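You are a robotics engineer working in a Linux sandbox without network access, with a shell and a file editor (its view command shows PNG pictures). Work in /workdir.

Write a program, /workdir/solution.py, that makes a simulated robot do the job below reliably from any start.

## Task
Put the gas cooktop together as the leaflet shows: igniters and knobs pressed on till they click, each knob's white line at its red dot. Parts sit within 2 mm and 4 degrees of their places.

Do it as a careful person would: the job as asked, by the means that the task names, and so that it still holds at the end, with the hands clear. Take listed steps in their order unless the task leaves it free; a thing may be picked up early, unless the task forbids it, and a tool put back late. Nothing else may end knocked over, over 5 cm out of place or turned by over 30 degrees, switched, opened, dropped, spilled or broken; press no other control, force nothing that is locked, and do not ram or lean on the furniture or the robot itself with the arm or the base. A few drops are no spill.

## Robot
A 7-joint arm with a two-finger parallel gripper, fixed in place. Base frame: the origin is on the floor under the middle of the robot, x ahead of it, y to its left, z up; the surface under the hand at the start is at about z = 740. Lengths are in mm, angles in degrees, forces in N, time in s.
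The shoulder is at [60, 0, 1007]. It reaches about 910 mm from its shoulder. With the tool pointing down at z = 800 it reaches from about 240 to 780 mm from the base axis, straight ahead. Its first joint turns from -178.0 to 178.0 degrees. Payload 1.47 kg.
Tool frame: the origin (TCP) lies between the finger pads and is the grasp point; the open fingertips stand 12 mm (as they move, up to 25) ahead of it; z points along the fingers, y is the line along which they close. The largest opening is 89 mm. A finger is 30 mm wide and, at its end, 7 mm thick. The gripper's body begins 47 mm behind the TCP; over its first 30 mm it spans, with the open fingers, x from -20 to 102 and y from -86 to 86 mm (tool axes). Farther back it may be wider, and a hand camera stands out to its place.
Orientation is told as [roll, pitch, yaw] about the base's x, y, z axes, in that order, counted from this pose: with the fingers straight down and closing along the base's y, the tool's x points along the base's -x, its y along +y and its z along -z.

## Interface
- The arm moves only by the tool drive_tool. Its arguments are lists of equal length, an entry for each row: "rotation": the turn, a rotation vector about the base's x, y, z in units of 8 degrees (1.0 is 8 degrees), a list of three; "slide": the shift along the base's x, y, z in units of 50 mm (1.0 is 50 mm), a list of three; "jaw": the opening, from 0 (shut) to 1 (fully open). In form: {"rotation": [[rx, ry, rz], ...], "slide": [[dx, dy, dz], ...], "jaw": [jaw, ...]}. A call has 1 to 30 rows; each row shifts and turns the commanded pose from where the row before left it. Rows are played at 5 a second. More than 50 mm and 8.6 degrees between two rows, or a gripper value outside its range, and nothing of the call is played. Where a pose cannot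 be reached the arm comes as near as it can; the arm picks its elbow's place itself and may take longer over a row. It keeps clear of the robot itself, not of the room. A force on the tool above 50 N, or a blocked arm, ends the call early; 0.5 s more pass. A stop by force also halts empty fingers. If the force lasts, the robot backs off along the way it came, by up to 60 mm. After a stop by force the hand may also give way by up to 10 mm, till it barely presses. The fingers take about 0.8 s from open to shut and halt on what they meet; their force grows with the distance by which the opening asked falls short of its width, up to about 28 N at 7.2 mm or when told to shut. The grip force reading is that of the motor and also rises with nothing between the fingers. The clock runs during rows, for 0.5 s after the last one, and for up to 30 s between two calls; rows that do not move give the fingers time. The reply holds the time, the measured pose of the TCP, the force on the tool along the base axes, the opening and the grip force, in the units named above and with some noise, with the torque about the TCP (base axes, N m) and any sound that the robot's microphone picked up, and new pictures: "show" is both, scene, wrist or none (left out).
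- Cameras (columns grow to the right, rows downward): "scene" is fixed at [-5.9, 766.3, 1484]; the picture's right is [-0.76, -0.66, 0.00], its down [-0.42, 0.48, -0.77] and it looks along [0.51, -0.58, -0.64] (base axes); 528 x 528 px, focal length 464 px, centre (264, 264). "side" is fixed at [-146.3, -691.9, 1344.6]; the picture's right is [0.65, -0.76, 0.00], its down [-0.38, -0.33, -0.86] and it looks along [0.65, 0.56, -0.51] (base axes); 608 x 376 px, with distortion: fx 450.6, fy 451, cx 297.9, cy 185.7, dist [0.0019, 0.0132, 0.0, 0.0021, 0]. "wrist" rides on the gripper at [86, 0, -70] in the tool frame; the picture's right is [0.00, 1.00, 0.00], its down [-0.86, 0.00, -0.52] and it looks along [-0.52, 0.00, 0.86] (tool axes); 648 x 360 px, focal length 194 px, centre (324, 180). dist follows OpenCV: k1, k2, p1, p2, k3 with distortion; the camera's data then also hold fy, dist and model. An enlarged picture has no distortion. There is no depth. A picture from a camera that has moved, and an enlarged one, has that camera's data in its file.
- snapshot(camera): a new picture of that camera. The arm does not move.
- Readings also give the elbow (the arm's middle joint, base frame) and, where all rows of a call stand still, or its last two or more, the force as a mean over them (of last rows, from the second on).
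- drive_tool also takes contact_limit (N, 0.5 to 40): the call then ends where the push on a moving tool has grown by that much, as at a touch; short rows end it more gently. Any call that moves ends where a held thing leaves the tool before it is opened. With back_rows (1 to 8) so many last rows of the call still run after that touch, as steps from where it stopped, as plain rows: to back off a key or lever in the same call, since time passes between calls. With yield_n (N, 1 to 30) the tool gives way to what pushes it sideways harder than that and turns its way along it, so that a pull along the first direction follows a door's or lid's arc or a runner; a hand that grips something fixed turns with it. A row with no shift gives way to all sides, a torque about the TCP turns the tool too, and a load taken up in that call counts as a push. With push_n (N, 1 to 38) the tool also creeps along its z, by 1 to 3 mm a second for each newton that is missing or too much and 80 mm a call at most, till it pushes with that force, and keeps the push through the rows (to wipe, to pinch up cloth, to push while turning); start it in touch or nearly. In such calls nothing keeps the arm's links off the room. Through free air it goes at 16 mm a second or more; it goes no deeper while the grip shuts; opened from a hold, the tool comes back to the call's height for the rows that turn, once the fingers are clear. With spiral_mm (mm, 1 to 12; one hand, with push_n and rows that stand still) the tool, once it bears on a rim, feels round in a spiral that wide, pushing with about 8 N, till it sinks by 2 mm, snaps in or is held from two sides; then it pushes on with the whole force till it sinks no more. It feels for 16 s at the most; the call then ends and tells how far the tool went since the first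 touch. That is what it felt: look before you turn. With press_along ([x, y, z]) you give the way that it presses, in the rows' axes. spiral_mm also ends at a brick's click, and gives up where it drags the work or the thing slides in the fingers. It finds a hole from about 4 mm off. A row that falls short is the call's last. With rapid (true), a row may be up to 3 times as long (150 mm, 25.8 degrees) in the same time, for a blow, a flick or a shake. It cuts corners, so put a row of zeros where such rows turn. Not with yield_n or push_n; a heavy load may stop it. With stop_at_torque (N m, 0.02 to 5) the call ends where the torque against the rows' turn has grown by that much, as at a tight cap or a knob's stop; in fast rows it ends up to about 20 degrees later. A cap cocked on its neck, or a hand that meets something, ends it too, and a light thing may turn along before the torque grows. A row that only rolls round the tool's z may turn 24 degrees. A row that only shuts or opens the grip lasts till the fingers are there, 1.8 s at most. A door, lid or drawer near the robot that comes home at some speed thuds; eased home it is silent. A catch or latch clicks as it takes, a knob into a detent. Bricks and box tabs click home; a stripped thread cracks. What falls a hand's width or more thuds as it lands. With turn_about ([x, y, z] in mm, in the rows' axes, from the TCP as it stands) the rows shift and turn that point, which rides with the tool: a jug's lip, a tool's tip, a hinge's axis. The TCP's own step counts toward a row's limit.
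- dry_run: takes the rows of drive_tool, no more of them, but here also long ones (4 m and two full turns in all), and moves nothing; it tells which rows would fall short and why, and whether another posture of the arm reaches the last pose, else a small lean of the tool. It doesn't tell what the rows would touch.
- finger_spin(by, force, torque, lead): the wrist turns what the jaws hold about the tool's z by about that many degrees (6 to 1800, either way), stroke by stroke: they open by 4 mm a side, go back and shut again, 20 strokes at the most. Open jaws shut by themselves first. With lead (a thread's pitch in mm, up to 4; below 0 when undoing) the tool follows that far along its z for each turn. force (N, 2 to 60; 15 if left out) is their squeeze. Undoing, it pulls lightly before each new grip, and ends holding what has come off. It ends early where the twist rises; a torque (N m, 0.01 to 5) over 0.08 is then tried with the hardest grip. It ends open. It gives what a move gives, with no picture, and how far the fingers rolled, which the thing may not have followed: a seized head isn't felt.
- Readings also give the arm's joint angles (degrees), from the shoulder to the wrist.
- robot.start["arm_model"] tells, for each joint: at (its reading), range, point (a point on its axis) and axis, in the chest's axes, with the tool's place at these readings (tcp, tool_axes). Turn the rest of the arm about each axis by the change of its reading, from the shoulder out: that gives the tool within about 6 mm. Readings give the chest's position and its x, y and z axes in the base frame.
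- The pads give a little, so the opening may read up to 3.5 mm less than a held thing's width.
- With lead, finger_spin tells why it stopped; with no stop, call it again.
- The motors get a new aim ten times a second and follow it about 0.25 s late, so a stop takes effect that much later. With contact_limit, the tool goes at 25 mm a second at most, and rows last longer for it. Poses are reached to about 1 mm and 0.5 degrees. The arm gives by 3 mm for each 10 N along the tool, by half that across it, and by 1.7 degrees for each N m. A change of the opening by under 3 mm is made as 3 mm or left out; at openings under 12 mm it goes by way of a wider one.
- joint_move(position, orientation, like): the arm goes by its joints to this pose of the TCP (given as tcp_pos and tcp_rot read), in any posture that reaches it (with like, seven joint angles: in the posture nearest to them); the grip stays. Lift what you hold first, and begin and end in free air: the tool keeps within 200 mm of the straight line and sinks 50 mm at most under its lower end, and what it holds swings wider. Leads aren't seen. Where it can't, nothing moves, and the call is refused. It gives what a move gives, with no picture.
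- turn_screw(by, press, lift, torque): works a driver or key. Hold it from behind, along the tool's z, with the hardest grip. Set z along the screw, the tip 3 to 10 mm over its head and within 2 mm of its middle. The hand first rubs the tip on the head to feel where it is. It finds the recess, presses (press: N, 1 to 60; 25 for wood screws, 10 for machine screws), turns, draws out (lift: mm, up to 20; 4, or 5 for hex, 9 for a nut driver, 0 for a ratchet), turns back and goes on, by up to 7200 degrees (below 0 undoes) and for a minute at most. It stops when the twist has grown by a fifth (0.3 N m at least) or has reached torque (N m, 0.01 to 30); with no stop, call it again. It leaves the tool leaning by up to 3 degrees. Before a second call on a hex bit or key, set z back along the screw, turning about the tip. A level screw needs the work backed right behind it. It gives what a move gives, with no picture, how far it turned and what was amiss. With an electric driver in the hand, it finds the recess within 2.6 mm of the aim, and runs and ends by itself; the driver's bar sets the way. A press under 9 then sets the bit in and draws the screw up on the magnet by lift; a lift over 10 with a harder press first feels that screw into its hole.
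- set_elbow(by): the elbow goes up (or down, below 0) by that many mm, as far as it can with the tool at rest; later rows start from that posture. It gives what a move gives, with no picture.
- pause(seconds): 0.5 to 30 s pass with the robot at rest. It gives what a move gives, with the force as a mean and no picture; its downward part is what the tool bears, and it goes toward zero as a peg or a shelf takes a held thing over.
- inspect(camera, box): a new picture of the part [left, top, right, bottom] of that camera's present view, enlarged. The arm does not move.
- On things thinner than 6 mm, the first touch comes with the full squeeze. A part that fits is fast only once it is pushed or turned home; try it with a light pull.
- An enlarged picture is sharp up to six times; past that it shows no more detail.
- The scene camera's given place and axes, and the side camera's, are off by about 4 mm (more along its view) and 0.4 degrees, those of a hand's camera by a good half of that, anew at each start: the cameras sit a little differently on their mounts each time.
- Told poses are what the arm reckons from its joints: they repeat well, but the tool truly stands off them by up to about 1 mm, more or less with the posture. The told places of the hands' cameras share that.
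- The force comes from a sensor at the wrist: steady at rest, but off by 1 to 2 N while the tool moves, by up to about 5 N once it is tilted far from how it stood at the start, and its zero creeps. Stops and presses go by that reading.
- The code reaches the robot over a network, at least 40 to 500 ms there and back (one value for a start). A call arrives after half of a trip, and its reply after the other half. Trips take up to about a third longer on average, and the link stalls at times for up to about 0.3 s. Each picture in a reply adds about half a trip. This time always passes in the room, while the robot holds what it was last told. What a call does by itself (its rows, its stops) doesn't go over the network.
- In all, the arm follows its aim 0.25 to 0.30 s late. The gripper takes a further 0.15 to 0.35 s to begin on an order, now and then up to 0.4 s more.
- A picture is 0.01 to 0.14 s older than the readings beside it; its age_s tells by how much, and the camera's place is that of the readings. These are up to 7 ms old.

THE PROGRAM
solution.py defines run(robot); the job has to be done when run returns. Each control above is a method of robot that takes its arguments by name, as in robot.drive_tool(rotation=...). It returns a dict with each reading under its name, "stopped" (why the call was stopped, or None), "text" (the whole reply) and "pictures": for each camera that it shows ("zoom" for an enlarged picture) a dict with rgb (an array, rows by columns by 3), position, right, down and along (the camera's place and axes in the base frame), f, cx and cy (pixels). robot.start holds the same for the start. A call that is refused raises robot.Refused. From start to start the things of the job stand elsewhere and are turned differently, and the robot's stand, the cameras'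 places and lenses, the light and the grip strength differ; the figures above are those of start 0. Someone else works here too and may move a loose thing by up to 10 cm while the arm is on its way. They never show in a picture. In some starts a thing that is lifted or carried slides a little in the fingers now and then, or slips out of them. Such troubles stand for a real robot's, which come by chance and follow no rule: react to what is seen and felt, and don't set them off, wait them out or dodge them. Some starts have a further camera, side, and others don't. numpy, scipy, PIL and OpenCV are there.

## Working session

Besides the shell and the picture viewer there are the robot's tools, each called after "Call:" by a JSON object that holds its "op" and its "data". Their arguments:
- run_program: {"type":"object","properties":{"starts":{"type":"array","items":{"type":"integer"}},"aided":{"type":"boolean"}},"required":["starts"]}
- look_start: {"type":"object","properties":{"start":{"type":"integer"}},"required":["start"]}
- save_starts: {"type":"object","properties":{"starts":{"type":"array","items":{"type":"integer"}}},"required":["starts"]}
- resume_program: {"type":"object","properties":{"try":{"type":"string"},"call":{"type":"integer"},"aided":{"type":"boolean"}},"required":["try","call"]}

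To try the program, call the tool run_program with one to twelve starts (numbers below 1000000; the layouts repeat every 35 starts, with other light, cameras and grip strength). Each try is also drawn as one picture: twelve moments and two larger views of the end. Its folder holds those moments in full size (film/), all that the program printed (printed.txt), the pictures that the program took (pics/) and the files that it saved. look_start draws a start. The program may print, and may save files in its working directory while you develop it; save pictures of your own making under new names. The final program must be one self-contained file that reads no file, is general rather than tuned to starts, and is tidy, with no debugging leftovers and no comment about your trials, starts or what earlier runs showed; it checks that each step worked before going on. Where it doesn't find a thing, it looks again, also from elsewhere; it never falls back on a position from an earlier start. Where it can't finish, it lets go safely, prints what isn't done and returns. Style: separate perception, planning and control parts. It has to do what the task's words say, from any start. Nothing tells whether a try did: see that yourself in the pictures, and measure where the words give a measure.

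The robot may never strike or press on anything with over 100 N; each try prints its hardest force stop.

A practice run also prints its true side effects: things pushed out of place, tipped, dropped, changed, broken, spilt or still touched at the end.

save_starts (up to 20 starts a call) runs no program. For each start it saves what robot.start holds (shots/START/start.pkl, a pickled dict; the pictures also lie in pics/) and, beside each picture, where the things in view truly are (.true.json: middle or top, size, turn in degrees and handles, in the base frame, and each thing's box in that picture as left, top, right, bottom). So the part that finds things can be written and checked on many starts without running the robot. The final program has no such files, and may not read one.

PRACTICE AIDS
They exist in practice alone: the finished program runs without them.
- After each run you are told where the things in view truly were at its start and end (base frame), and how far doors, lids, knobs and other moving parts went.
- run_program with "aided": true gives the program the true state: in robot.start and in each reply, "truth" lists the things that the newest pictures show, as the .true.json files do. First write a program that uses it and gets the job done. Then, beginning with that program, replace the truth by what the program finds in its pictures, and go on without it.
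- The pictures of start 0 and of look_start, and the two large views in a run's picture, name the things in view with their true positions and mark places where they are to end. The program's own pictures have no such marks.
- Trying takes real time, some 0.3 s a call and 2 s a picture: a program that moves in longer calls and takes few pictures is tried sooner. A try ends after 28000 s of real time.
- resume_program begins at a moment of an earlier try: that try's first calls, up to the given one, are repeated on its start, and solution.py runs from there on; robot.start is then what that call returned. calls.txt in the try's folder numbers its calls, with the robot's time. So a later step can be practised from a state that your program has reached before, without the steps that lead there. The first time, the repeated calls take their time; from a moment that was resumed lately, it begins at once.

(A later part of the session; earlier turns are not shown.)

```bash
cd /workdir && ls && wc -l src/*.py && cat build.sh && cat dev/dbg.py && cat src/10_geometry.py src/20_solids.py src/30_catalogue.py
```

```text
build.sh
dev
pics
runs
shots
solution.py
src
start0
   93 src/10_geometry.py
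  192 src/20_solids.py
  146 src/30_catalogue.py
  120 src/40_view.py
   55 src/42_fit.py
  123 src/44_cooktop.py
  257 src/46_parts.py
   58 src/50_kinematics.py
  207 src/52_planning.py
  170 src/60_arm.py
  306 src/70_job.py
 1727 total
#!/bin/bash
# usage: build.sh [final]
cd /workdir
if [ "$1" = final ]; then cat src/*.py | grep -v '^ *#DBG ' > solution.py
else (cat src/*.py | sed 's/^\( *\)#DBG /\1/'; cat dev/dbg.py) > solution.py; fi
python -c "import ast;ast.parse(open('solution.py').read())"


import pickle, time
np.set_printoptions(precision=2, suppress=True, linewidth=200)
KEYS = {'stopped','clock','tcp_pos','tcp_rot','contact_force','wrist_torque','gripper_width','gripper_force','joint angles','elbow','chest position','chest axes','text','pictures','arm_model','truth','mean force',"joints allow a turn about the tool's z of"}
SHOTS = []
ONLY = [IGNITER, SEAL, COLLAR, KNOB, SUPPORT]
CALLS = [0]
def say(*a):
    with open('out.txt', 'a') as f: f.write(f'{CALLS[0]:3d} ' + ' '.join(map(str, a)) + '\n')
def extra(reply):
    e = {k: reply[k] for k in set(reply) - KEYS if not k.startswith('stopped in row')}
    if e: say('    extra', e)
def keep(arm, view):
    import sys
    fr = sys._getframe(2); tag = fr.f_code.co_name + '<' + fr.f_back.f_code.co_name
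    w = fr.f_locals.get('self'); load = getattr(w, 'load', None); world = getattr(w, 'world', None)
    SHOTS.append(dict(call=CALLS[0], tag=tag, tool=arm.tool.copy(), opening=arm.opening, mount=arm.mount.copy(),
                      load=load and (load.kind.name, load.frame.copy()), cooktop=world and world.cooktop.copy(),
                      fitted=world and [(t.kind.name, t.frame.copy()) for t in world.fitted],
                      loose=world and [(t.kind.name, t.frame.copy(), t.match) for t in world.loose]))
    pickle.dump(SHOTS, open('shots.pkl', 'wb'))
class Counted:
    def __init__(s, r): s.r = r; s.start = r.start; s.Refused = r.Refused
    def __getattr__(s, n):
        f = getattr(s.r, n)
        def g(**k):
            CALLS[0] += 1
            return f(**k)
        return g
_run = run
def run(robot):
    t = time.process_time()
    if ONLY: STEPS[:] = [s for s in STEPS if s[0] in ONLY]
    _run(Counted(robot))
    say('END cpu', round(time.process_time() - t))
import functools
import itertools
import math
from dataclasses import dataclass, field

import cv2
import numpy as np
from scipy import ndimage, optimize
from scipy.spatial.transform import Rotation


# ----------------------------------------------------------------------------
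# Geometry (mm and degrees; a pose is a 4 x 4 matrix)
# ----------------------------------------------------------------------------

UP = np.array([0.0, 0.0, 1.0])
FINGERS_DOWN = np.diag([-1.0, 1.0, -1.0])


def unit(v):
    return v / (np.linalg.norm(v, axis=-1, keepdims=True) + 1e-12)


def wrap(angle, period=360.0):
    return (angle + period / 2) % period - period / 2


def heading(v):
    return math.degrees(math.atan2(v[1], v[0]))


def towards(angle):
    return np.array([math.cos(math.radians(angle)), math.sin(math.radians(angle)), 0.0])


def turn(rotation_vector):
    return cv2.Rodrigues(np.radians(np.asarray(rotation_vector, float)))[0]


def turn_between(start, end):
    """The rotation vector that takes one orientation to another."""
    return Rotation.from_matrix(end @ start.T).as_rotvec(degrees=True)


def pose(position, rotation=np.eye(3)):
    matrix = np.eye(4)
    matrix[:3, :3], matrix[:3, 3] = rotation, position
    return matrix


def upright(position, yaw=0.0):
    return pose(position, turn(yaw * UP))


def shifted(frame, offset):
    return pose(frame[:3, 3] + offset, frame[:3, :3])


def inverse(frame):
    return pose(-frame[:3, :3].T @ frame[:3, 3], frame[:3, :3].T)


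def apply(frame, points):
    return np.asarray(points, float) @ frame[:3, :3].T + frame[:3, 3]


def yaw_of(frame):
    return heading(frame[:3, 0])


def lean_of(frame):
    return math.degrees(math.acos(np.clip(frame[2, 2], -1, 1)))


def flat_distance(a, b):
    return float(np.hypot(*(np.asarray(a)[:2] - np.asarray(b)[:2])))


def moved(frame, change, pivot=(0, 0, 0)):
    """A frame after a shift and a turn (six numbers, base axes) about a point of its own."""
    rotation = turn(change[3:]) @ frame[:3, :3]
    return pose(apply(frame, pivot) + change[:3] - rotation @ np.asarray(pivot, float), rotation)


def change_between(start, end):
    return np.r_[end[:3, 3] - start[:3, 3], turn_between(start[:3, :3], end[:3, :3])]


def hand_down(camera_side, lean=0.0):
    """Fingers down, the camera towards a heading; a positive lean raises the camera."""
    return turn((camera_side + 180) * UP) @ turn([0, lean, 0]) @ FINGERS_DOWN


# ----------------------------------------------------------------------------
# Solids: they tell how far a point is from them and which edges an eye would see
# ----------------------------------------------------------------------------

NO_POINTS = np.zeros((0, 3))


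def line_edge(start, end, step):
    start, end = np.asarray(start, float), np.asarray(end, float)
    count = max(2, round(np.linalg.norm(end - start) / step))
    points = start + np.outer((np.arange(count) + 0.5) / count, end - start)
    return points, np.tile(unit(end - start), (count, 1))


def circle_edge(radius, height, step):
    count = max(12, round(2 * math.pi * radius / step))
    angle = (np.arange(count) + 0.5) * 2 * math.pi / count
    cos, sin = np.cos(angle), np.sin(angle)
    return np.c_[radius * cos, radius * sin, np.full(count, height)], np.c_[-sin, cos, 0 * cos]


def joined(edges):
    return tuple(np.concatenate(column) for column in zip((NO_POINTS, NO_POINTS), *edges))


def ticks(low, high, spacing):
    return np.linspace(low, high, math.ceil(np.linalg.norm(np.subtract(high, low)) / spacing) + 1)


def grid(reach, step, first=(1, 0, 0), second=(0, 1, 0)):
    marks = np.arange(-round(reach / step), round(reach / step) + 1) * step
    return (marks[:, None, None] * np.array(first) + marks[:, None] * np.array(second)).reshape(-1, 3)


class Turned:
    """A solid of revolution about z, given by the (radius, height) corners of its section.

    `gap` is the angle of a notch towards +x; the corners numbered in `smooth` show no edge.
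    """

    CELL, BORDER = 0.1, 20.0

    def __init__(self, section, at=(0, 0, 0), gap=0.0, smooth=()):
        self.section = np.array(section, float)
        self.sides = list(zip(self.section, np.roll(self.section, -1, 0)))
        self.at, self.gap, self.smooth = np.array(at, float), gap, smooth
        self.distances = self._distance_table(tuple(section))

    @classmethod
    @functools.cache
    def _distance_table(cls, section):
        cells = np.round((np.array(section) + [0, cls.BORDER]) / cls.CELL).astype(np.int32)
        inside = np.zeros(cells.max(0)[::-1] + round(cls.BORDER / cls.CELL), np.uint8)
        cv2.fillPoly(inside, [cells], 1)
        depth, gap = (cv2.distanceTransform(mask, cv2.DIST_L2, 5) for mask in (inside, 1 - inside))
        return (gap - np.maximum(depth - 1, 0)) * cls.CELL

    def _in_gap(self, points):
        return np.abs(np.degrees(np.arctan2(points[..., 1], points[..., 0]))) < self.gap / 2

    def distance(self, points):
        points = points - self.at
        rows, columns = self.distances.shape
        row = np.clip((points[..., 2] + self.BORDER) / self.CELL + 0.5, 0, rows - 1)
        column = np.minimum(np.hypot(points[..., 0], points[..., 1]) / self.CELL + 0.5, columns - 1)
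        distance = self.distances[row.astype(int), column.astype(int)]
        return np.where(self._in_gap(points), np.maximum(distance, 0), distance) if self.gap else distance

    def skin(self, spacing):
        rings = [circle_edge(r, z, spacing) for a, b in self.sides for r, z in ticks(a, b, spacing)[:-1]]
        return joined(rings)[0] + self.at

    def edges(self, eye, step):
        eye = eye - self.at
        found = [circle_edge(r, z, step) for i, (r, z) in enumerate(self.section) if r > 0 and i not in self.smooth]
        for (r0, z0), (r1, z1) in self.sides:
            if r0 > 0 and z1 - z0 > max(2, abs(r1 - r0) * 1.2) and np.hypot(*eye[:2]) > r0:
                spread = math.degrees(math.acos(r0 / np.hypot(*eye[:2])))
                for way in (towards(heading(eye) - spread), towards(heading(eye) + spread)):
                    found.append(line_edge(r0 * way + z0 * UP, r1 * way + z1 * UP, step))
        points, tangents = joined(found)
        if self.gap:
            keep = ~self._in_gap(points)
            inner, outer, top = self.section[:, 0].min(), *self.section.max(0)
            cuts = [line_edge(inner * way + top * UP, outer * way + top * UP, step / 2)
                    for way in (towards(-self.gap / 2), towards(self.gap / 2))]
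            points, tangents = joined([(points[keep], tangents[keep])] + cuts)
        return points + self.at, tangents


class Box:
    """A box between two corners; of a rounded one only the outline shows."""

    def __init__(self, low, high, rounding=0.0, frame=np.eye(4)):
        self.half, self.rounding = np.abs(np.subtract(high, low)) / 2, rounding
        self.frame = frame @ pose(np.add(low, high) / 2)
        self.back = inverse(self.frame)

    def distance(self, points):
        over = np.abs(apply(self.back, points)) - self.half + self.rounding
        return np.linalg.norm(np.maximum(over, 0), axis=-1) + np.minimum(over.max(-1), 0) - self.rounding

    def skin(self, spacing):
        points = np.stack(np.meshgrid(*(ticks(-h, h, spacing) for h in self.half)), -1).reshape(-1, 3)
        return apply(self.frame, points[(np.abs(points) > self.half - 1e-6).any(1)])

    def edges(self, eye, step):
        eye = apply(self.back, eye)
        core, found = self.half - self.rounding, []
        for axis, signs in itertools.product(range(3), itertools.product((-1, 1), repeat=2)):
            side = np.insert(np.array(signs, float), axis, 0)
            along = np.eye(3)[axis]
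            start, end = side * core - along * core, side * core + along * core
            if self.rounding:
                normal = unit(np.cross(along, eye - side * core))
                normal *= np.sign(normal @ side)
                if (normal * side).min() < 0 or core[axis] < 1:
                    continue
                start, end = start + self.rounding * normal, end + self.rounding * normal
            elif (eye * side < self.half).all():
                continue
            found.append(line_edge(start, end, step))
        points, tangents = joined(found)
        return apply(self.frame, points), tangents @ self.frame[:3, :3].T


class Mark:
    """A painted polygon or disc: it has edges and no body."""

    def __init__(self, corners=None, at=(0, 0, 0), radius=0.0):
        self.corners, self.at, self.radius = corners, np.array(at, float), radius

    def distance(self, points):
        return np.full(points.shape[:-1], np.inf)

    def skin(self, spacing):
        return NO_POINTS

    def edges(self, eye, step):
        if self.corners is None:
            points, tangents = circle_edge(self.radius, 0, step)
        else:
            ends = zip(self.corners, self.corners[1:] + self.corners[:1])
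            points, tangents = joined([line_edge((*a, 0), (*b, 0), step / 2) for a, b in ends])
        return points + self.at, tangents


class Shape:
    """A rigid thing made of solids. `step` spaces its edge points and `spacing` the points of its skin."""

    MARCH = np.r_[np.arange(0.3, 3, 0.3), np.arange(3, 12, 0.75), np.arange(12, 60, 2)]

    def __init__(self, solids, step=1.0, spacing=4.0):
        self.solids, self.step = solids, step
        self.skins = [solid.skin(spacing) for solid in solids]
        self.skin = np.concatenate(self.skins)
        self.bounds = [(solid, skin.min(0) - 1, skin.max(0) + 1)
                       for solid, skin in zip(solids, self.skins) if len(skin)]
        self.middle = (self.skin.min(0) + self.skin.max(0)) / 2
        self.radius = np.linalg.norm(self.skin - self.middle, axis=1).max()
        self._seen_from = None, None

    def distance(self, points, cap=20.0):
        """How far each point is from the shape (below zero inside it), up to `cap`."""
        distance = np.full(len(points), cap)
        for solid, low, high in self.bounds:
            near = ((points > low - cap) & (points < high + cap)).all(1)
            if near.any():
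                distance[near] = np.minimum(distance[near], solid.distance(points[near]))
        return distance

    def hides(self, points, eye):
        rays = unit(eye - points)
        ends = points + self.MARCH[-1] * rays
        hidden = np.zeros(len(points), bool)
        for solid, low, high in self.bounds:
            near = ~hidden & ((np.maximum(points, ends) > low) & (np.minimum(points, ends) < high)).all(1)
            if near.any():
                steps = points[near, None] + self.MARCH[:, None] * rays[near, None]
                hidden[near] = (solid.distance(steps) < -0.05).any(1)
        return hidden

    def edges(self, eye):
        last_eye, last_edges = self._seen_from
        if last_eye is not None and np.linalg.norm(eye - last_eye) < 0.01 * np.linalg.norm(eye):
            return last_edges
        points, tangents = joined([solid.edges(eye, self.step) for solid in self.solids])
        seen = ~self.hides(points, eye)
        self._seen_from = eye, (points[seen], tangents[seen])
        return points[seen], tangents[seen]


# ----------------------------------------------------------------------------
# The product and the hand
# ----------------------------------------------------------------------------
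# The cooktop's frame lies in the middle of its top, with x towards its back
# (where the red dots and the igniters are) and y towards the large burner.

BENCH_HEIGHT_GUESS = 740.0
COOKTOP_HEIGHT = 39.2
BENCH_FRONT = 262.0
BURNERS = {"large": np.array([0.0, 150.0, 0.0]), "small": np.array([0.0, -40.0, 0.0])}
SOCKETS = {"large": BURNERS["large"] + [40, 0, 0], "small": BURNERS["small"] + [34, 0, 0]}
STEMS = {"back": np.array([60.0, -195.0, 0.0]), "front": np.array([-60.0, -195.0, 0.0])}
CORNERS = [np.array([x, y, 0.0]) for x in (-76.5, 76.5) for y in (-76.5, 76.5)]
CUPS = [burner + corner for burner in BURNERS.values() for corner in CORNERS]
DOTS = [stem + [34, 0, 0] for stem in STEMS.values()]
FREE_SPOTS = [np.array([x, 55.0, 0.0]) for x in (-35, 35)]

PLATE = Shape([Box((-145, -250, -COOKTOP_HEIGHT), (145, 250, 0))], 4, 8)
FITTINGS = Shape(
    [Turned([(5.9, 0), (9.5, 0), (9.5, 4.4), (8.4, 5.2), (5.9, 2.5)], at) for at in CUPS]
    + [Turned([(11, 0), (16, 0), (16, 8.7), (14.8, 10), (11, 10)], at) for at in BURNERS.values()]
    + [Turned([(2.75, 0), (5, 0), (5, 7.5), (4.5, 8), (4, 8), (2.75, 6.4)], at) for at in SOCKETS.values()]
    + [Turned([(0, 0), (3, 0), (3, 20), (1.9, 21), (0, 21)], at) for at in STEMS.values()]
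    + [Mark(at=at, radius=3.5) for at in DOTS])
LEAFLET = Shape([Box((0, -232, 0), (10, 232, 335), frame=pose((148, 0, -COOKTOP_HEIGHT), turn([0, 15, 0])))], 4, 8)


def burner_base(hub, flange):
    return Shape([
        Turned([(17.6, 0), (hub, 0), (hub, 17.5), (hub - 0.5, 18), (17.6, 18), (16.6, 17), (16.6, 1)], smooth=(1,)),
        Turned([(hub, 0), (hub + 4, 0), (hub + 4, 3.7), (hub, 3.7)], smooth=(0, 1, 2)),
        Turned([(hub + 4, 0), (flange, 0), (flange, 3.7), (hub + 4, 3.7)], gap=22.7, smooth=(0, 3))])


def burner_crown(rim):
    return Shape([Turned([(12, 0), (16, 0), (16, 6), (rim, 6), (rim, 17), (13.1, 17), (12, 15.9)])])


def burner_cap(rim):
    section = [(0, 0), (11.7, 0), (11.7, 6), (rim - 1, 6), (rim, 7), (rim, 11.3), (rim / 2, 13.3), (0, 14)]
    return Shape([Turned(section, smooth=(6,))])


def pan_support():
    solids = [Turned([(0, 0), (4.5, 0), (4.5, 30), (0, 30)], corner) for corner in CORNERS]
    for side in (upright((0, 0, 0), yaw) for yaw in (0, 90, 180, 270)):
        solids += [Box((73.5, -76.5, 22), (79.5, 76.5, 30), frame=side),
                   Box((73.5, -3, 30), (79.5, 3, 46), frame=side),
                   Box((34, -3, 44), (79.5, 3, 52), frame=side)]
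    return Shape(solids, 2.5)


def annulus(inner, outer, height):
    return joined([circle_edge(radius, height, 2) for radius in ticks(inner, outer, 3)])[0]


def notch_mark(hub, flange):
    radii = ticks(hub + 10, flange - 1.5, 1)[:, None]
    return tuple(radii * towards(side * 11.35) + aside * towards(side * 101.35) + 3.7 * UP
                 for side in (-1, 1) for aside in (-2.5, 1.5))


@dataclass(eq=False)
class Kind:
    """A sort of thing. Its frame lies in the middle of its bottom, with z up as it is fitted."""

    name: str
    count: int
    shape: Shape
    colour: str
    face: np.ndarray        # points that show its colour from above
    rings: tuple = ()       # (radius, height) of the circles that show from above
    mark: tuple = ()        # points just inside and just outside each edge of the mark that tells its turn
    period: float = 0       # the turn after which it is the same again; zero if it is round
    width: float = 0        # between the fingers
    grip_level: float = 0   # height of the fingertips over its bottom
    seat: float = 0         # height of its bottom over the plate, once fitted
    entry: float = 0        # height of its bottom over the plate as it first meets its place
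    clicks: bool = False
    slack: float = 2        # how far over its seat it may seem to rest once it is in its place
    sag: float = 0          # how far it may droop from the fingers
    squash: float = 0       # for a soft part, how far the fingers may squeeze it


IGNITER = Kind(
    "igniter", 2,
    Shape([Turned([(0, 0.2), (1.3, 0.2), (2.2, 1), (2.2, 7.1), (4.5, 7.1), (4.5, 23.8), (2.8, 26.2), (1, 26.2), (1, 29.2),
                   (0, 29.2)], smooth=(2, 5))], 0.5, 2),
    "white", ticks((0, 0, 10), (0, 0, 21), 1), width=9, grip_level=11, seat=0.8, entry=8, clicks=True, slack=4)
CERAMIC_MIDDLE = 16.0
BASES = {size: Kind(f"{size} burner base", 1, burner_base(hub, flange), "metal", annulus(hub + 8, flange - 2, 3.7),
                    ((flange, 3), (hub, 18), (17.2, 18)), notch_mark(hub, flange), 360,
                    width=2 * hub, grip_level=6.5, seat=0, entry=30)
         for size, hub, flange in (("large", 29, 51), ("small", 23, 45))}
CROWNS = {size: Kind(f"{size} burner crown", 1, burner_crown(rim), "brass", annulus(15, rim - 5, 17),
                     ((rim, 17), (12.6, 17)), width=2 * rim, grip_level=7, seat=12, entry=24)
          for size, rim in (("large", 31.2), ("small", 25.2))}
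CAPS = {size: Kind(f"{size} burner cap", 1, burner_cap(rim), "black", annulus(3, rim - 3, 13), ((rim, 10),),
                   width=2 * rim, grip_level=6, seat=23, entry=29)
        for size, rim in (("large", 31), ("small", 25))}
SEAL = Kind(
    "knob seal", 2, Shape([Turned([(4.8, 0), (12, 0), (13, 1), (13, 8), (12, 9), (4.8, 9), (3.6, 7.8), (3.6, 1.2)])], 0.6),
    "red", annulus(6, 11, 9), ((12.6, 8), (4.2, 9)), width=26, grip_level=2, seat=0, entry=21, squash=0.8)
COLLAR = Kind(
    "knob collar", 2, Shape([Turned([(13.7, 0), (26, 0), (26, 6.9), (23.5, 9.4), (13.7, 9.4)])]),
    "metal", annulus(15.5, 22, 9.4), ((26, 6), (13.7, 9.4)), width=52, grip_level=2, seat=0, entry=21)
KNOB = Kind(
    "burner knob", 2,
    Shape([Turned([(0, 0), (17.9, 0), (19, 1.1), (19, 12.9), (17.9, 14), (0, 14)]),
           Box((-18.1, -5.7, 8), (18.1, 5.7, 27), 2.4),
           Mark([(1.9, -1.3), (16.6, -1.3), (16.6, 1.3), (1.9, 1.3)], (0, 0, 27.1))], 0.8),
    "dark", annulus(8, 16, 14), ((18.7, 12), (18.7, 2)), tuple(ticks((3.5, y, 27), (15, y, 27), 1) for y in (-0.3, -2.8, 0.3, 2.8)),
    360, width=11.4, grip_level=15.5, seat=9.3, entry=21, clicks=True, slack=4)
SQUARE = np.concatenate([ticks(CORNERS[a], CORNERS[b], 1.5) for a, b in ((0, 1), (1, 3), (3, 2), (2, 0))])
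SUPPORT = Kind("pan support", 2, pan_support(), "black", SQUARE + 28 * UP, period=90,
               width=6, grip_level=41, seat=0, entry=12, sag=4)
HOLES = [np.array([x, 0, 18.5]) for x in (-22.2, 22.2)]
HOLDER = Kind("igniter holder", 1,
              Shape([Box((-47.3, -15.7, 0), (47.3, 15.7, 18.5))] + [Mark(at=at, radius=2.6) for at in HOLES], 1.5),
              "wood", grid(10, 2, (4, 0, 0)) + 18.5 * UP, period=180)
KINDS = [SUPPORT, *BASES.values(), *CROWNS.values(), *CAPS.values(), COLLAR, KNOB, SEAL, HOLDER, IGNITER]

WIDEST_OPENING = 89.0
PAD_HALF_WIDTH = 15.0


def fingertip(opening):
    """How far the fingertips stand ahead of the TCP; the fingers swing on 55 mm links."""
    return math.sqrt(55 ** 2 - (opening / 2 - 8.9) ** 2) - 29.3


@functools.cache
def hand_shape(opening):
    """The hand in the tool frame, at a whole number of mm of opening."""
    tip, half = fingertip(opening), opening / 2
    finger = [(PAD_HALF_WIDTH, 0, 7, tip - 40, tip), (9, 7, 14, tip - 45, tip - 8), (12, 1, 23, tip - 58, tip - 36),
              (9, 0, 38, -70, tip - 50), (9, 0, min(53, 86 - half), -85, tip - 58)]
    boxes = [Box((-x, side * (half + inner), back), (x, side * (half + outer), front))
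             for x, inner, outer, back, front in finger for side in (-1, 1)]
    boxes += [Box((-27, -50, -90), (27, 50, -47)), Box((-38, -52, -260), (38, 52, -90)),
              Box((-61, -18, -122), (-35, 18, -82)), Box((72, -46, -100), (106, 46, -63))]
    shape = Shape(boxes, spacing=10)
    shape.skin = np.concatenate([shape.skin] + [box.skin(3.5) for box in boxes[:4]])
    return shape
```

```bash
cd /workdir && cat src/40_view.py src/42_fit.py src/44_cooktop.py
```

```text
# ----------------------------------------------------------------------------
# Perception: pictures, and fitting shapes to the edges in them
# ----------------------------------------------------------------------------

def sample(image, pixels):
    """Bilinear values of an image at an array of (column, row) places."""
    flat = np.asarray(pixels, np.float32).reshape(-1, 2)
    width = 1024
    padded = np.zeros((max(1, -(-len(flat) // width)) * width, 2), np.float32)
    padded[:len(flat)] = flat
    values = cv2.remap(image, padded.reshape(-1, width, 2), None, cv2.INTER_LINEAR)
    return values.reshape(len(padded), -1)[:len(flat)].reshape(np.shape(pixels)[:-1] + image.shape[2:])


def slopes(image):
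    return cv2.Scharr(image, cv2.CV_32F, 1, 0) / 32, cv2.Scharr(image, cv2.CV_32F, 0, 1) / 32


def told_camera(picture):
    axes = np.array([picture["right"], picture["down"], picture["along"]], float).T
    return pose(picture["position"], Rotation.from_matrix(axes).as_matrix())


class View:
    """A picture from the hand's camera. `mount` is the camera's pose in the frame of the tool."""

    EDGE_HALF = 0.015

    def __init__(self, picture, tool, mount):
        self.tool = tool
        self.focal = float(picture["f"])
        self.centre = np.array([picture["cx"], picture["cy"]], float) - 0.5
        self.rgb = np.asarray(picture["rgb"], np.float32) / 255
        self.size = np.array(self.rgb.shape[1::-1])
        self.masked = np.zeros(self.rgb.shape[:2], np.float32)
        self.soft = cv2.GaussianBlur(np.sqrt(self.rgb + 0.02), (0, 0), 0.7)
        self.slopes = slopes(self.soft)
        self.remount(mount)

    def remount(self, mount):
        self.frame = self.tool @ mount
        self.back = inverse(self.frame)
        self.eye = self.frame[:3, 3]

    def project(self, points):
        local = apply(self.back, points)
        return self.centre + self.focal * local[..., :2] / np.maximum(local[..., 2:], 1e-3)

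    def pixel_size(self, points):
        return np.abs(apply(self.back, points)[..., 2]) / self.focal

    def on_plane(self, pixels, height):
        rays = np.concatenate([(pixels - self.centre) / self.focal, np.ones(np.shape(pixels)[:-1] + (1,))], -1)
        rays = rays @ self.frame[:3, :3].T
        return self.eye + rays * ((height - self.eye[2]) / rays[..., 2:])

    def mask(self, shape, frame):
        """Leave out the part of the picture that a near thing covers."""
        for skin in shape.skins:
            points = apply(frame, skin)
            points = points[apply(self.back, points)[:, 2] > 20]
            if len(points) > 2:
                hull = cv2.convexHull(np.round(self.project(points)).astype(np.int32))
                cv2.fillConvexPoly(self.masked, hull, 1)
                cv2.polylines(self.masked, [hull], True, 1, round(self.focal / 40))

    def shows(self, pixels):
        inside = ((pixels > 2) & (pixels < self.size - 3)).all(-1)
        return inside & (sample(self.masked, np.clip(pixels, -9, 9999)) == 0)

    def colours(self, points):
        """The colours at those of the points that the picture shows."""
        pixels = self.project(points)
        return sample(self.rgb, pixels[self.shows(pixels)])

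    def edge_strength(self, pixels, normals):
        """How much the picture changes across, rather than along, an edge."""
        gx, gy = (sample(slope, pixels) for slope in self.slopes)
        nx, ny = normals[..., :1], normals[..., 1:]
        across = np.linalg.norm(gx * nx + gy * ny, axis=-1)
        along = np.linalg.norm(gy * nx - gx * ny, axis=-1)
        return np.maximum(across - along, 0)

    def edge_score(self, pixels, normals):
        strength = self.edge_strength(pixels, normals)
        return strength ** 2 / (strength ** 2 + self.EDGE_HALF ** 2)

    def crispness(self, pixels, normals):
        """Like edge_score, but a mere shading, which is as strong beside the edge, counts for nothing."""
        offsets = np.array([-3.5, -0.7, 0, 0.7, 3.5])
        strength = self.edge_strength(pixels[:, None] + offsets[:, None] * normals[:, None], normals[:, None])
        crest = np.maximum(strength[:, 1:4].max(1) - strength[:, [0, 4]].min(1), 0)
        return crest ** 2 / (crest ** 2 + (0.8 * self.EDGE_HALF) ** 2)

    def outline(self, shape, frame, in_front=()):
        """A shape's visible edge points (own frame), with their pixels and normals in the picture."""
        points, tangents = shape.edges(apply(inverse(frame), self.eye))
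        world = apply(frame, points)
        pixels = self.project(world)
        along = self.project(apply(frame, points + 0.1 * tangents)) - pixels
        seen = self.shows(pixels)
        for other, other_frame in in_front:
            back = inverse(other_frame)
            seen &= ~other.hides(apply(back, world), apply(back, self.eye))
        return points[seen], pixels[seen], unit(along[seen] @ [[0, 1], [-1, 0]])

    def nearest_edges(self, pixels, normals, reach):
        """For each pixel, the offset along its normal to the likeliest edge, and that edge's weight."""
        offsets = np.arange(-math.ceil(reach) - 1, math.ceil(reach) + 1.01, 0.5)
        strength = self.edge_strength(pixels[:, None] + offsets[:, None] * normals[:, None], normals[:, None])
        strength = ndimage.gaussian_filter1d(strength, 0.8, axis=1)
        before, here, after = strength[:, :-2], strength[:, 1:-1], strength[:, 2:]
        weight = here ** 2 / (here ** 2 + self.EDGE_HALF ** 2) * ((here >= before) & (here > after))
        best = (weight * np.exp(-(offsets[1:-1] / reach) ** 2)).argmax(1)
        pick = np.arange(len(pixels)), best
        bend = before[pick] - 2 * here[pick] + after[pick]
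        fine = np.clip(0.25 * (before[pick] - after[pick]) / np.minimum(bend, -1e-9), -0.25, 0.25)
        return offsets[1:-1][best] + fine, weight[pick]


def robust_step(rows, misses, weights, scale, prior):
    """Reweighted least squares for rows @ step = misses; `prior` holds each unknown near zero."""
    step = np.zeros(rows.shape[1])
    for _ in range(4):
        weight = weights / (1 + ((misses - rows @ step) / scale) ** 2)
        step = np.linalg.solve(rows.T @ (rows * weight[:, None]) + np.diag(prior), rows.T @ (weight * misses))
    return step


SLIDE, SLIDE_TURN, ANYWHERE = (0, 1), (0, 1, 5), (0, 1, 2, 3, 4, 5)


def edge_match(views, shape, frame, in_front=()):
    """The share of a shape's visible edges that the pictures confirm (0 to 1)."""
    scores = []
    for view in views:
        _, pixels, normals = view.outline(shape, frame, in_front)
        scores.append(view.crispness(pixels, normals))
    scores = np.concatenate(scores)
    return float(scores.sum() / (len(scores) + 5))


def best_shift(views, shape, frame, shifts, in_front=()):
    """The frame moved by that one of the shifts at which its edges show best."""
    total = np.zeros(len(shifts))
    for view in views:
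        points, _, normals = view.outline(shape, frame, in_front)
        every = max(1, len(points) // 200)
        pixels = view.project(apply(frame, points[::every]) + shifts[:, None])
        total += (view.edge_score(pixels, normals[::every]) * view.shows(pixels)).sum(1) * every
    return shifted(frame, shifts[total.argmax()])


def fit(views, shape, frame, free=SLIDE, reaches=(1.2, 0.8, 0.5, 0.4), in_front=(), axes=np.eye(3), pivot=(0, 0, 0)):
    """Draw a shape onto the nearest edges. `free` numbers the shifts and turns along `axes` that may change."""
    changes = np.kron(np.eye(2), axes.T)[list(free)]
    for reach in reaches:
        rows, misses, weights = [], [], []
        for view in views:
            points, pixels, normals = view.outline(shape, frame, in_front)
            if len(points) < 6:
                continue
            span = max(1.2, reach / float(np.median(view.pixel_size(apply(frame, points)))))
            offsets, weight = view.nearest_edges(pixels, normals, span)
            nudged = [view.project(apply(moved(frame, 0.01 * change, pivot), points)) for change in changes]
            rows.append(np.stack([((n - pixels) * normals).sum(1) * 100 for n in nudged], 1) / span)
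            misses.append(offsets / span)
            weights.append(weight)
        if not rows:
            break
        step = robust_step(*map(np.concatenate, (rows, misses, weights)), 0.35, np.full(len(changes), 0.3))
        frame = moved(frame, step @ changes, pivot)
    return frame


class Plan:
    """A level grid of the base frame: pictures are laid onto it as if seen from straight above."""

    def __init__(self, views, height, step, allowed=None):
        self.step = step
        self.frame = upright(views[0].eye * [1, 1, 0], yaw_of(views[0].frame))
        corners = [view.on_plane(view.size * [[0, 0], [0, 1], [1, 0], [1, 1]], height) for view in views]
        corners = np.clip(apply(inverse(self.frame), np.concatenate(corners)), -800, 800)
        xs, ys = (np.arange(low, high, step) for low, high in zip(corners.min(0)[:2], corners.max(0)[:2]))
        self.places = apply(self.frame, np.stack(np.meshgrid(xs, ys, [0.0]), -1)[:, :, 0])[..., :2]
        self.allowed = True if allowed is None else allowed(self.points(height))

    def cells(self, offsets):
        """Offsets of the base frame in (columns, rows)."""
        return (offsets @ self.frame[:3, :3])[..., :2] / self.step

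    def points(self, height):
        return np.dstack([self.places, np.full(self.places.shape[:2], height)])

    def lay(self, view, image, height):
        """An image of the view as it lies at a height, and where the view shows that plane."""
        pixels = np.clip(view.project(self.points(height)), -9, 9999)
        return sample(image, pixels), ndimage.binary_erosion(view.shows(pixels), iterations=2)

    def grain(self, view, height):
        """The edges at a height as complex numbers: up to 1 in size, with twice their normal's angle."""
        image, shown = self.lay(view, view.soft, height)
        gx, gy = slopes(image)
        grain = ((gx + 1j * gy) ** 2).sum(-1)
        return shown * grain / (np.abs(grain) + View.EDGE_HALF ** 2)

    def kernel(self, points, values):
        """A pattern of values at points around a middle, as a small image."""
        cells = np.round(self.cells(points)).astype(int)
        half = np.abs(cells).max() + 3
        kernel = np.zeros((2 * half + 1, 2 * half + 1), complex)
        columns, rows = (cells + half).T
        np.add.at(kernel, (rows, columns), values / len(points))
        return ndimage.gaussian_filter(kernel, 0.5)

    def match(self, grain, points, tangents):
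        """For each place, how much of a level outline around it shows as an edge (up to 1)."""
        kernel = self.kernel(points, -(unit(self.cells(tangents)) @ [1, 1j]) ** 2)
        return correlate(grain.real, kernel.real) + correlate(grain.imag, kernel.imag)

    def rings(self, view, radius, height):
        return self.match(self.grain(view, height), *circle_edge(radius, 0, self.step / 3))

    def peaks(self, scores, least, apart, count):
        """The (row, column) of the highest local maxima."""
        size = 2 * round(apart / self.step) + 1
        scores = scores * self.allowed
        cells = np.argwhere((scores >= least) & (scores == ndimage.maximum_filter(scores, size)))
        return [tuple(cell) for cell in cells[np.argsort(-scores[tuple(cells.T)])[:count]]]


def correlate(image, kernel):
    return cv2.filter2D(image.astype(np.float32), -1, kernel.astype(np.float32), borderType=cv2.BORDER_CONSTANT)


def find_cooktop(views, height):
    """The cooktop's frame from the pattern of its cups and posts, and how well that pattern shows."""
    plan = Plan(views, height, 1.5)
    cups, posts = (ndimage.maximum_filter(np.max([plan.rings(view, radius, height + z) for view in views], 0), 3)
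                   for radius, z in ((9.3, 3), (15.6, 8)))
    pattern = [(cups, at) for at in CUPS] + [(posts, at) for at in BURNERS.values()]
    middle = np.mean(CUPS, 0)
    best = -1.0, None, None
    for yaw in np.arange(0, 180, 1.0):
        total = np.zeros_like(cups)
        for scores, at in pattern:
            offset = np.round(plan.cells(turn(yaw * UP) @ (at - middle)))
            total += cv2.warpAffine(scores, np.c_[np.eye(2), -offset], scores.shape[::-1], flags=cv2.INTER_NEAREST)
        if total.max() > best[0]:
            best = total.max(), yaw, plan.places[np.unravel_index(total.argmax(), total.shape)]
    score, yaw, place = best
    frames = [upright([*place, height], yaw + half_turn) @ pose(-middle) for half_turn in (0, 180)]
    frames = [fit(views, FITTINGS, frame, SLIDE_TURN, (3, 2, 1.5)) for frame in frames]
    frame = max(frames, key=lambda f: edge_match(views, FITTINGS, f) + edge_match(views, PLATE, f))
    return frame, float(score) / len(pattern)


def calibrate(views, cooktop, told_mount):
    """The camera's mount and the cooktop's frame, from views that differ by a roll of the wrist.

    Such views tell neither the camera's turn about the tool's z, which is left as told,
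    nor its height from that of the cooktop, which must therefore be a felt one.
    """
    sightings = []
    for view in views:
        frame = best_shift([view], FITTINGS, cooktop, grid(7, 0.7))
        frame = fit([view], FITTINGS, frame, (0, 1, 2, 5), (2.5, 2, 1.5, 1))
        frame = fit([view], FITTINGS, frame, ANYWHERE, (1, 0.7, 0.5, 0.5))
        points, pixels, _ = view.outline(FITTINGS, frame)
        sightings.append((view, points[::10], pixels[::10]))

    def unpack(x):
        return moved(told_mount, x[:6]), moved(cooktop, np.insert(x[6:], 2, 0))

    def misses(x):
        mount, frame = unpack(x)
        found = [x[:3] / 10, x[3:6], x[8:10], 300 * x[5:6]]
        for view, points, pixels in sightings:
            view.remount(mount)
            found.append((view.project(apply(frame, points)) - pixels).ravel())
        return np.concatenate(found)

    solution = optimize.least_squares(misses, np.zeros(11))
    mount, frame = unpack(solution.x)
    return mount, upright(frame[:3, 3], yaw_of(frame)), float(np.sqrt(np.mean(misses(solution.x) ** 2)))


def refit_cooktop(views, cooktop, in_front):
    """The cooktop as near pictures show it, with how well it matches and how many of its edge points show."""
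    middle = views[0].on_plane(views[0].size / 2, cooktop[2, 3])
    pivot = apply(inverse(cooktop), middle)
    frame = best_shift(views, FITTINGS, cooktop, grid(5, 0.7), in_front)
    frame = fit(views, FITTINGS, frame, SLIDE_TURN, (2, 1.2), in_front, pivot=pivot)
    frame = fit(views, FITTINGS, frame, (0, 1, 2, 5), (0.8, 0.6, 0.5), in_front, pivot=pivot)
    shown = sum(len(view.outline(FITTINGS, frame, in_front)[0]) for view in views)
    return frame, edge_match(views, FITTINGS, frame, in_front), shown
```

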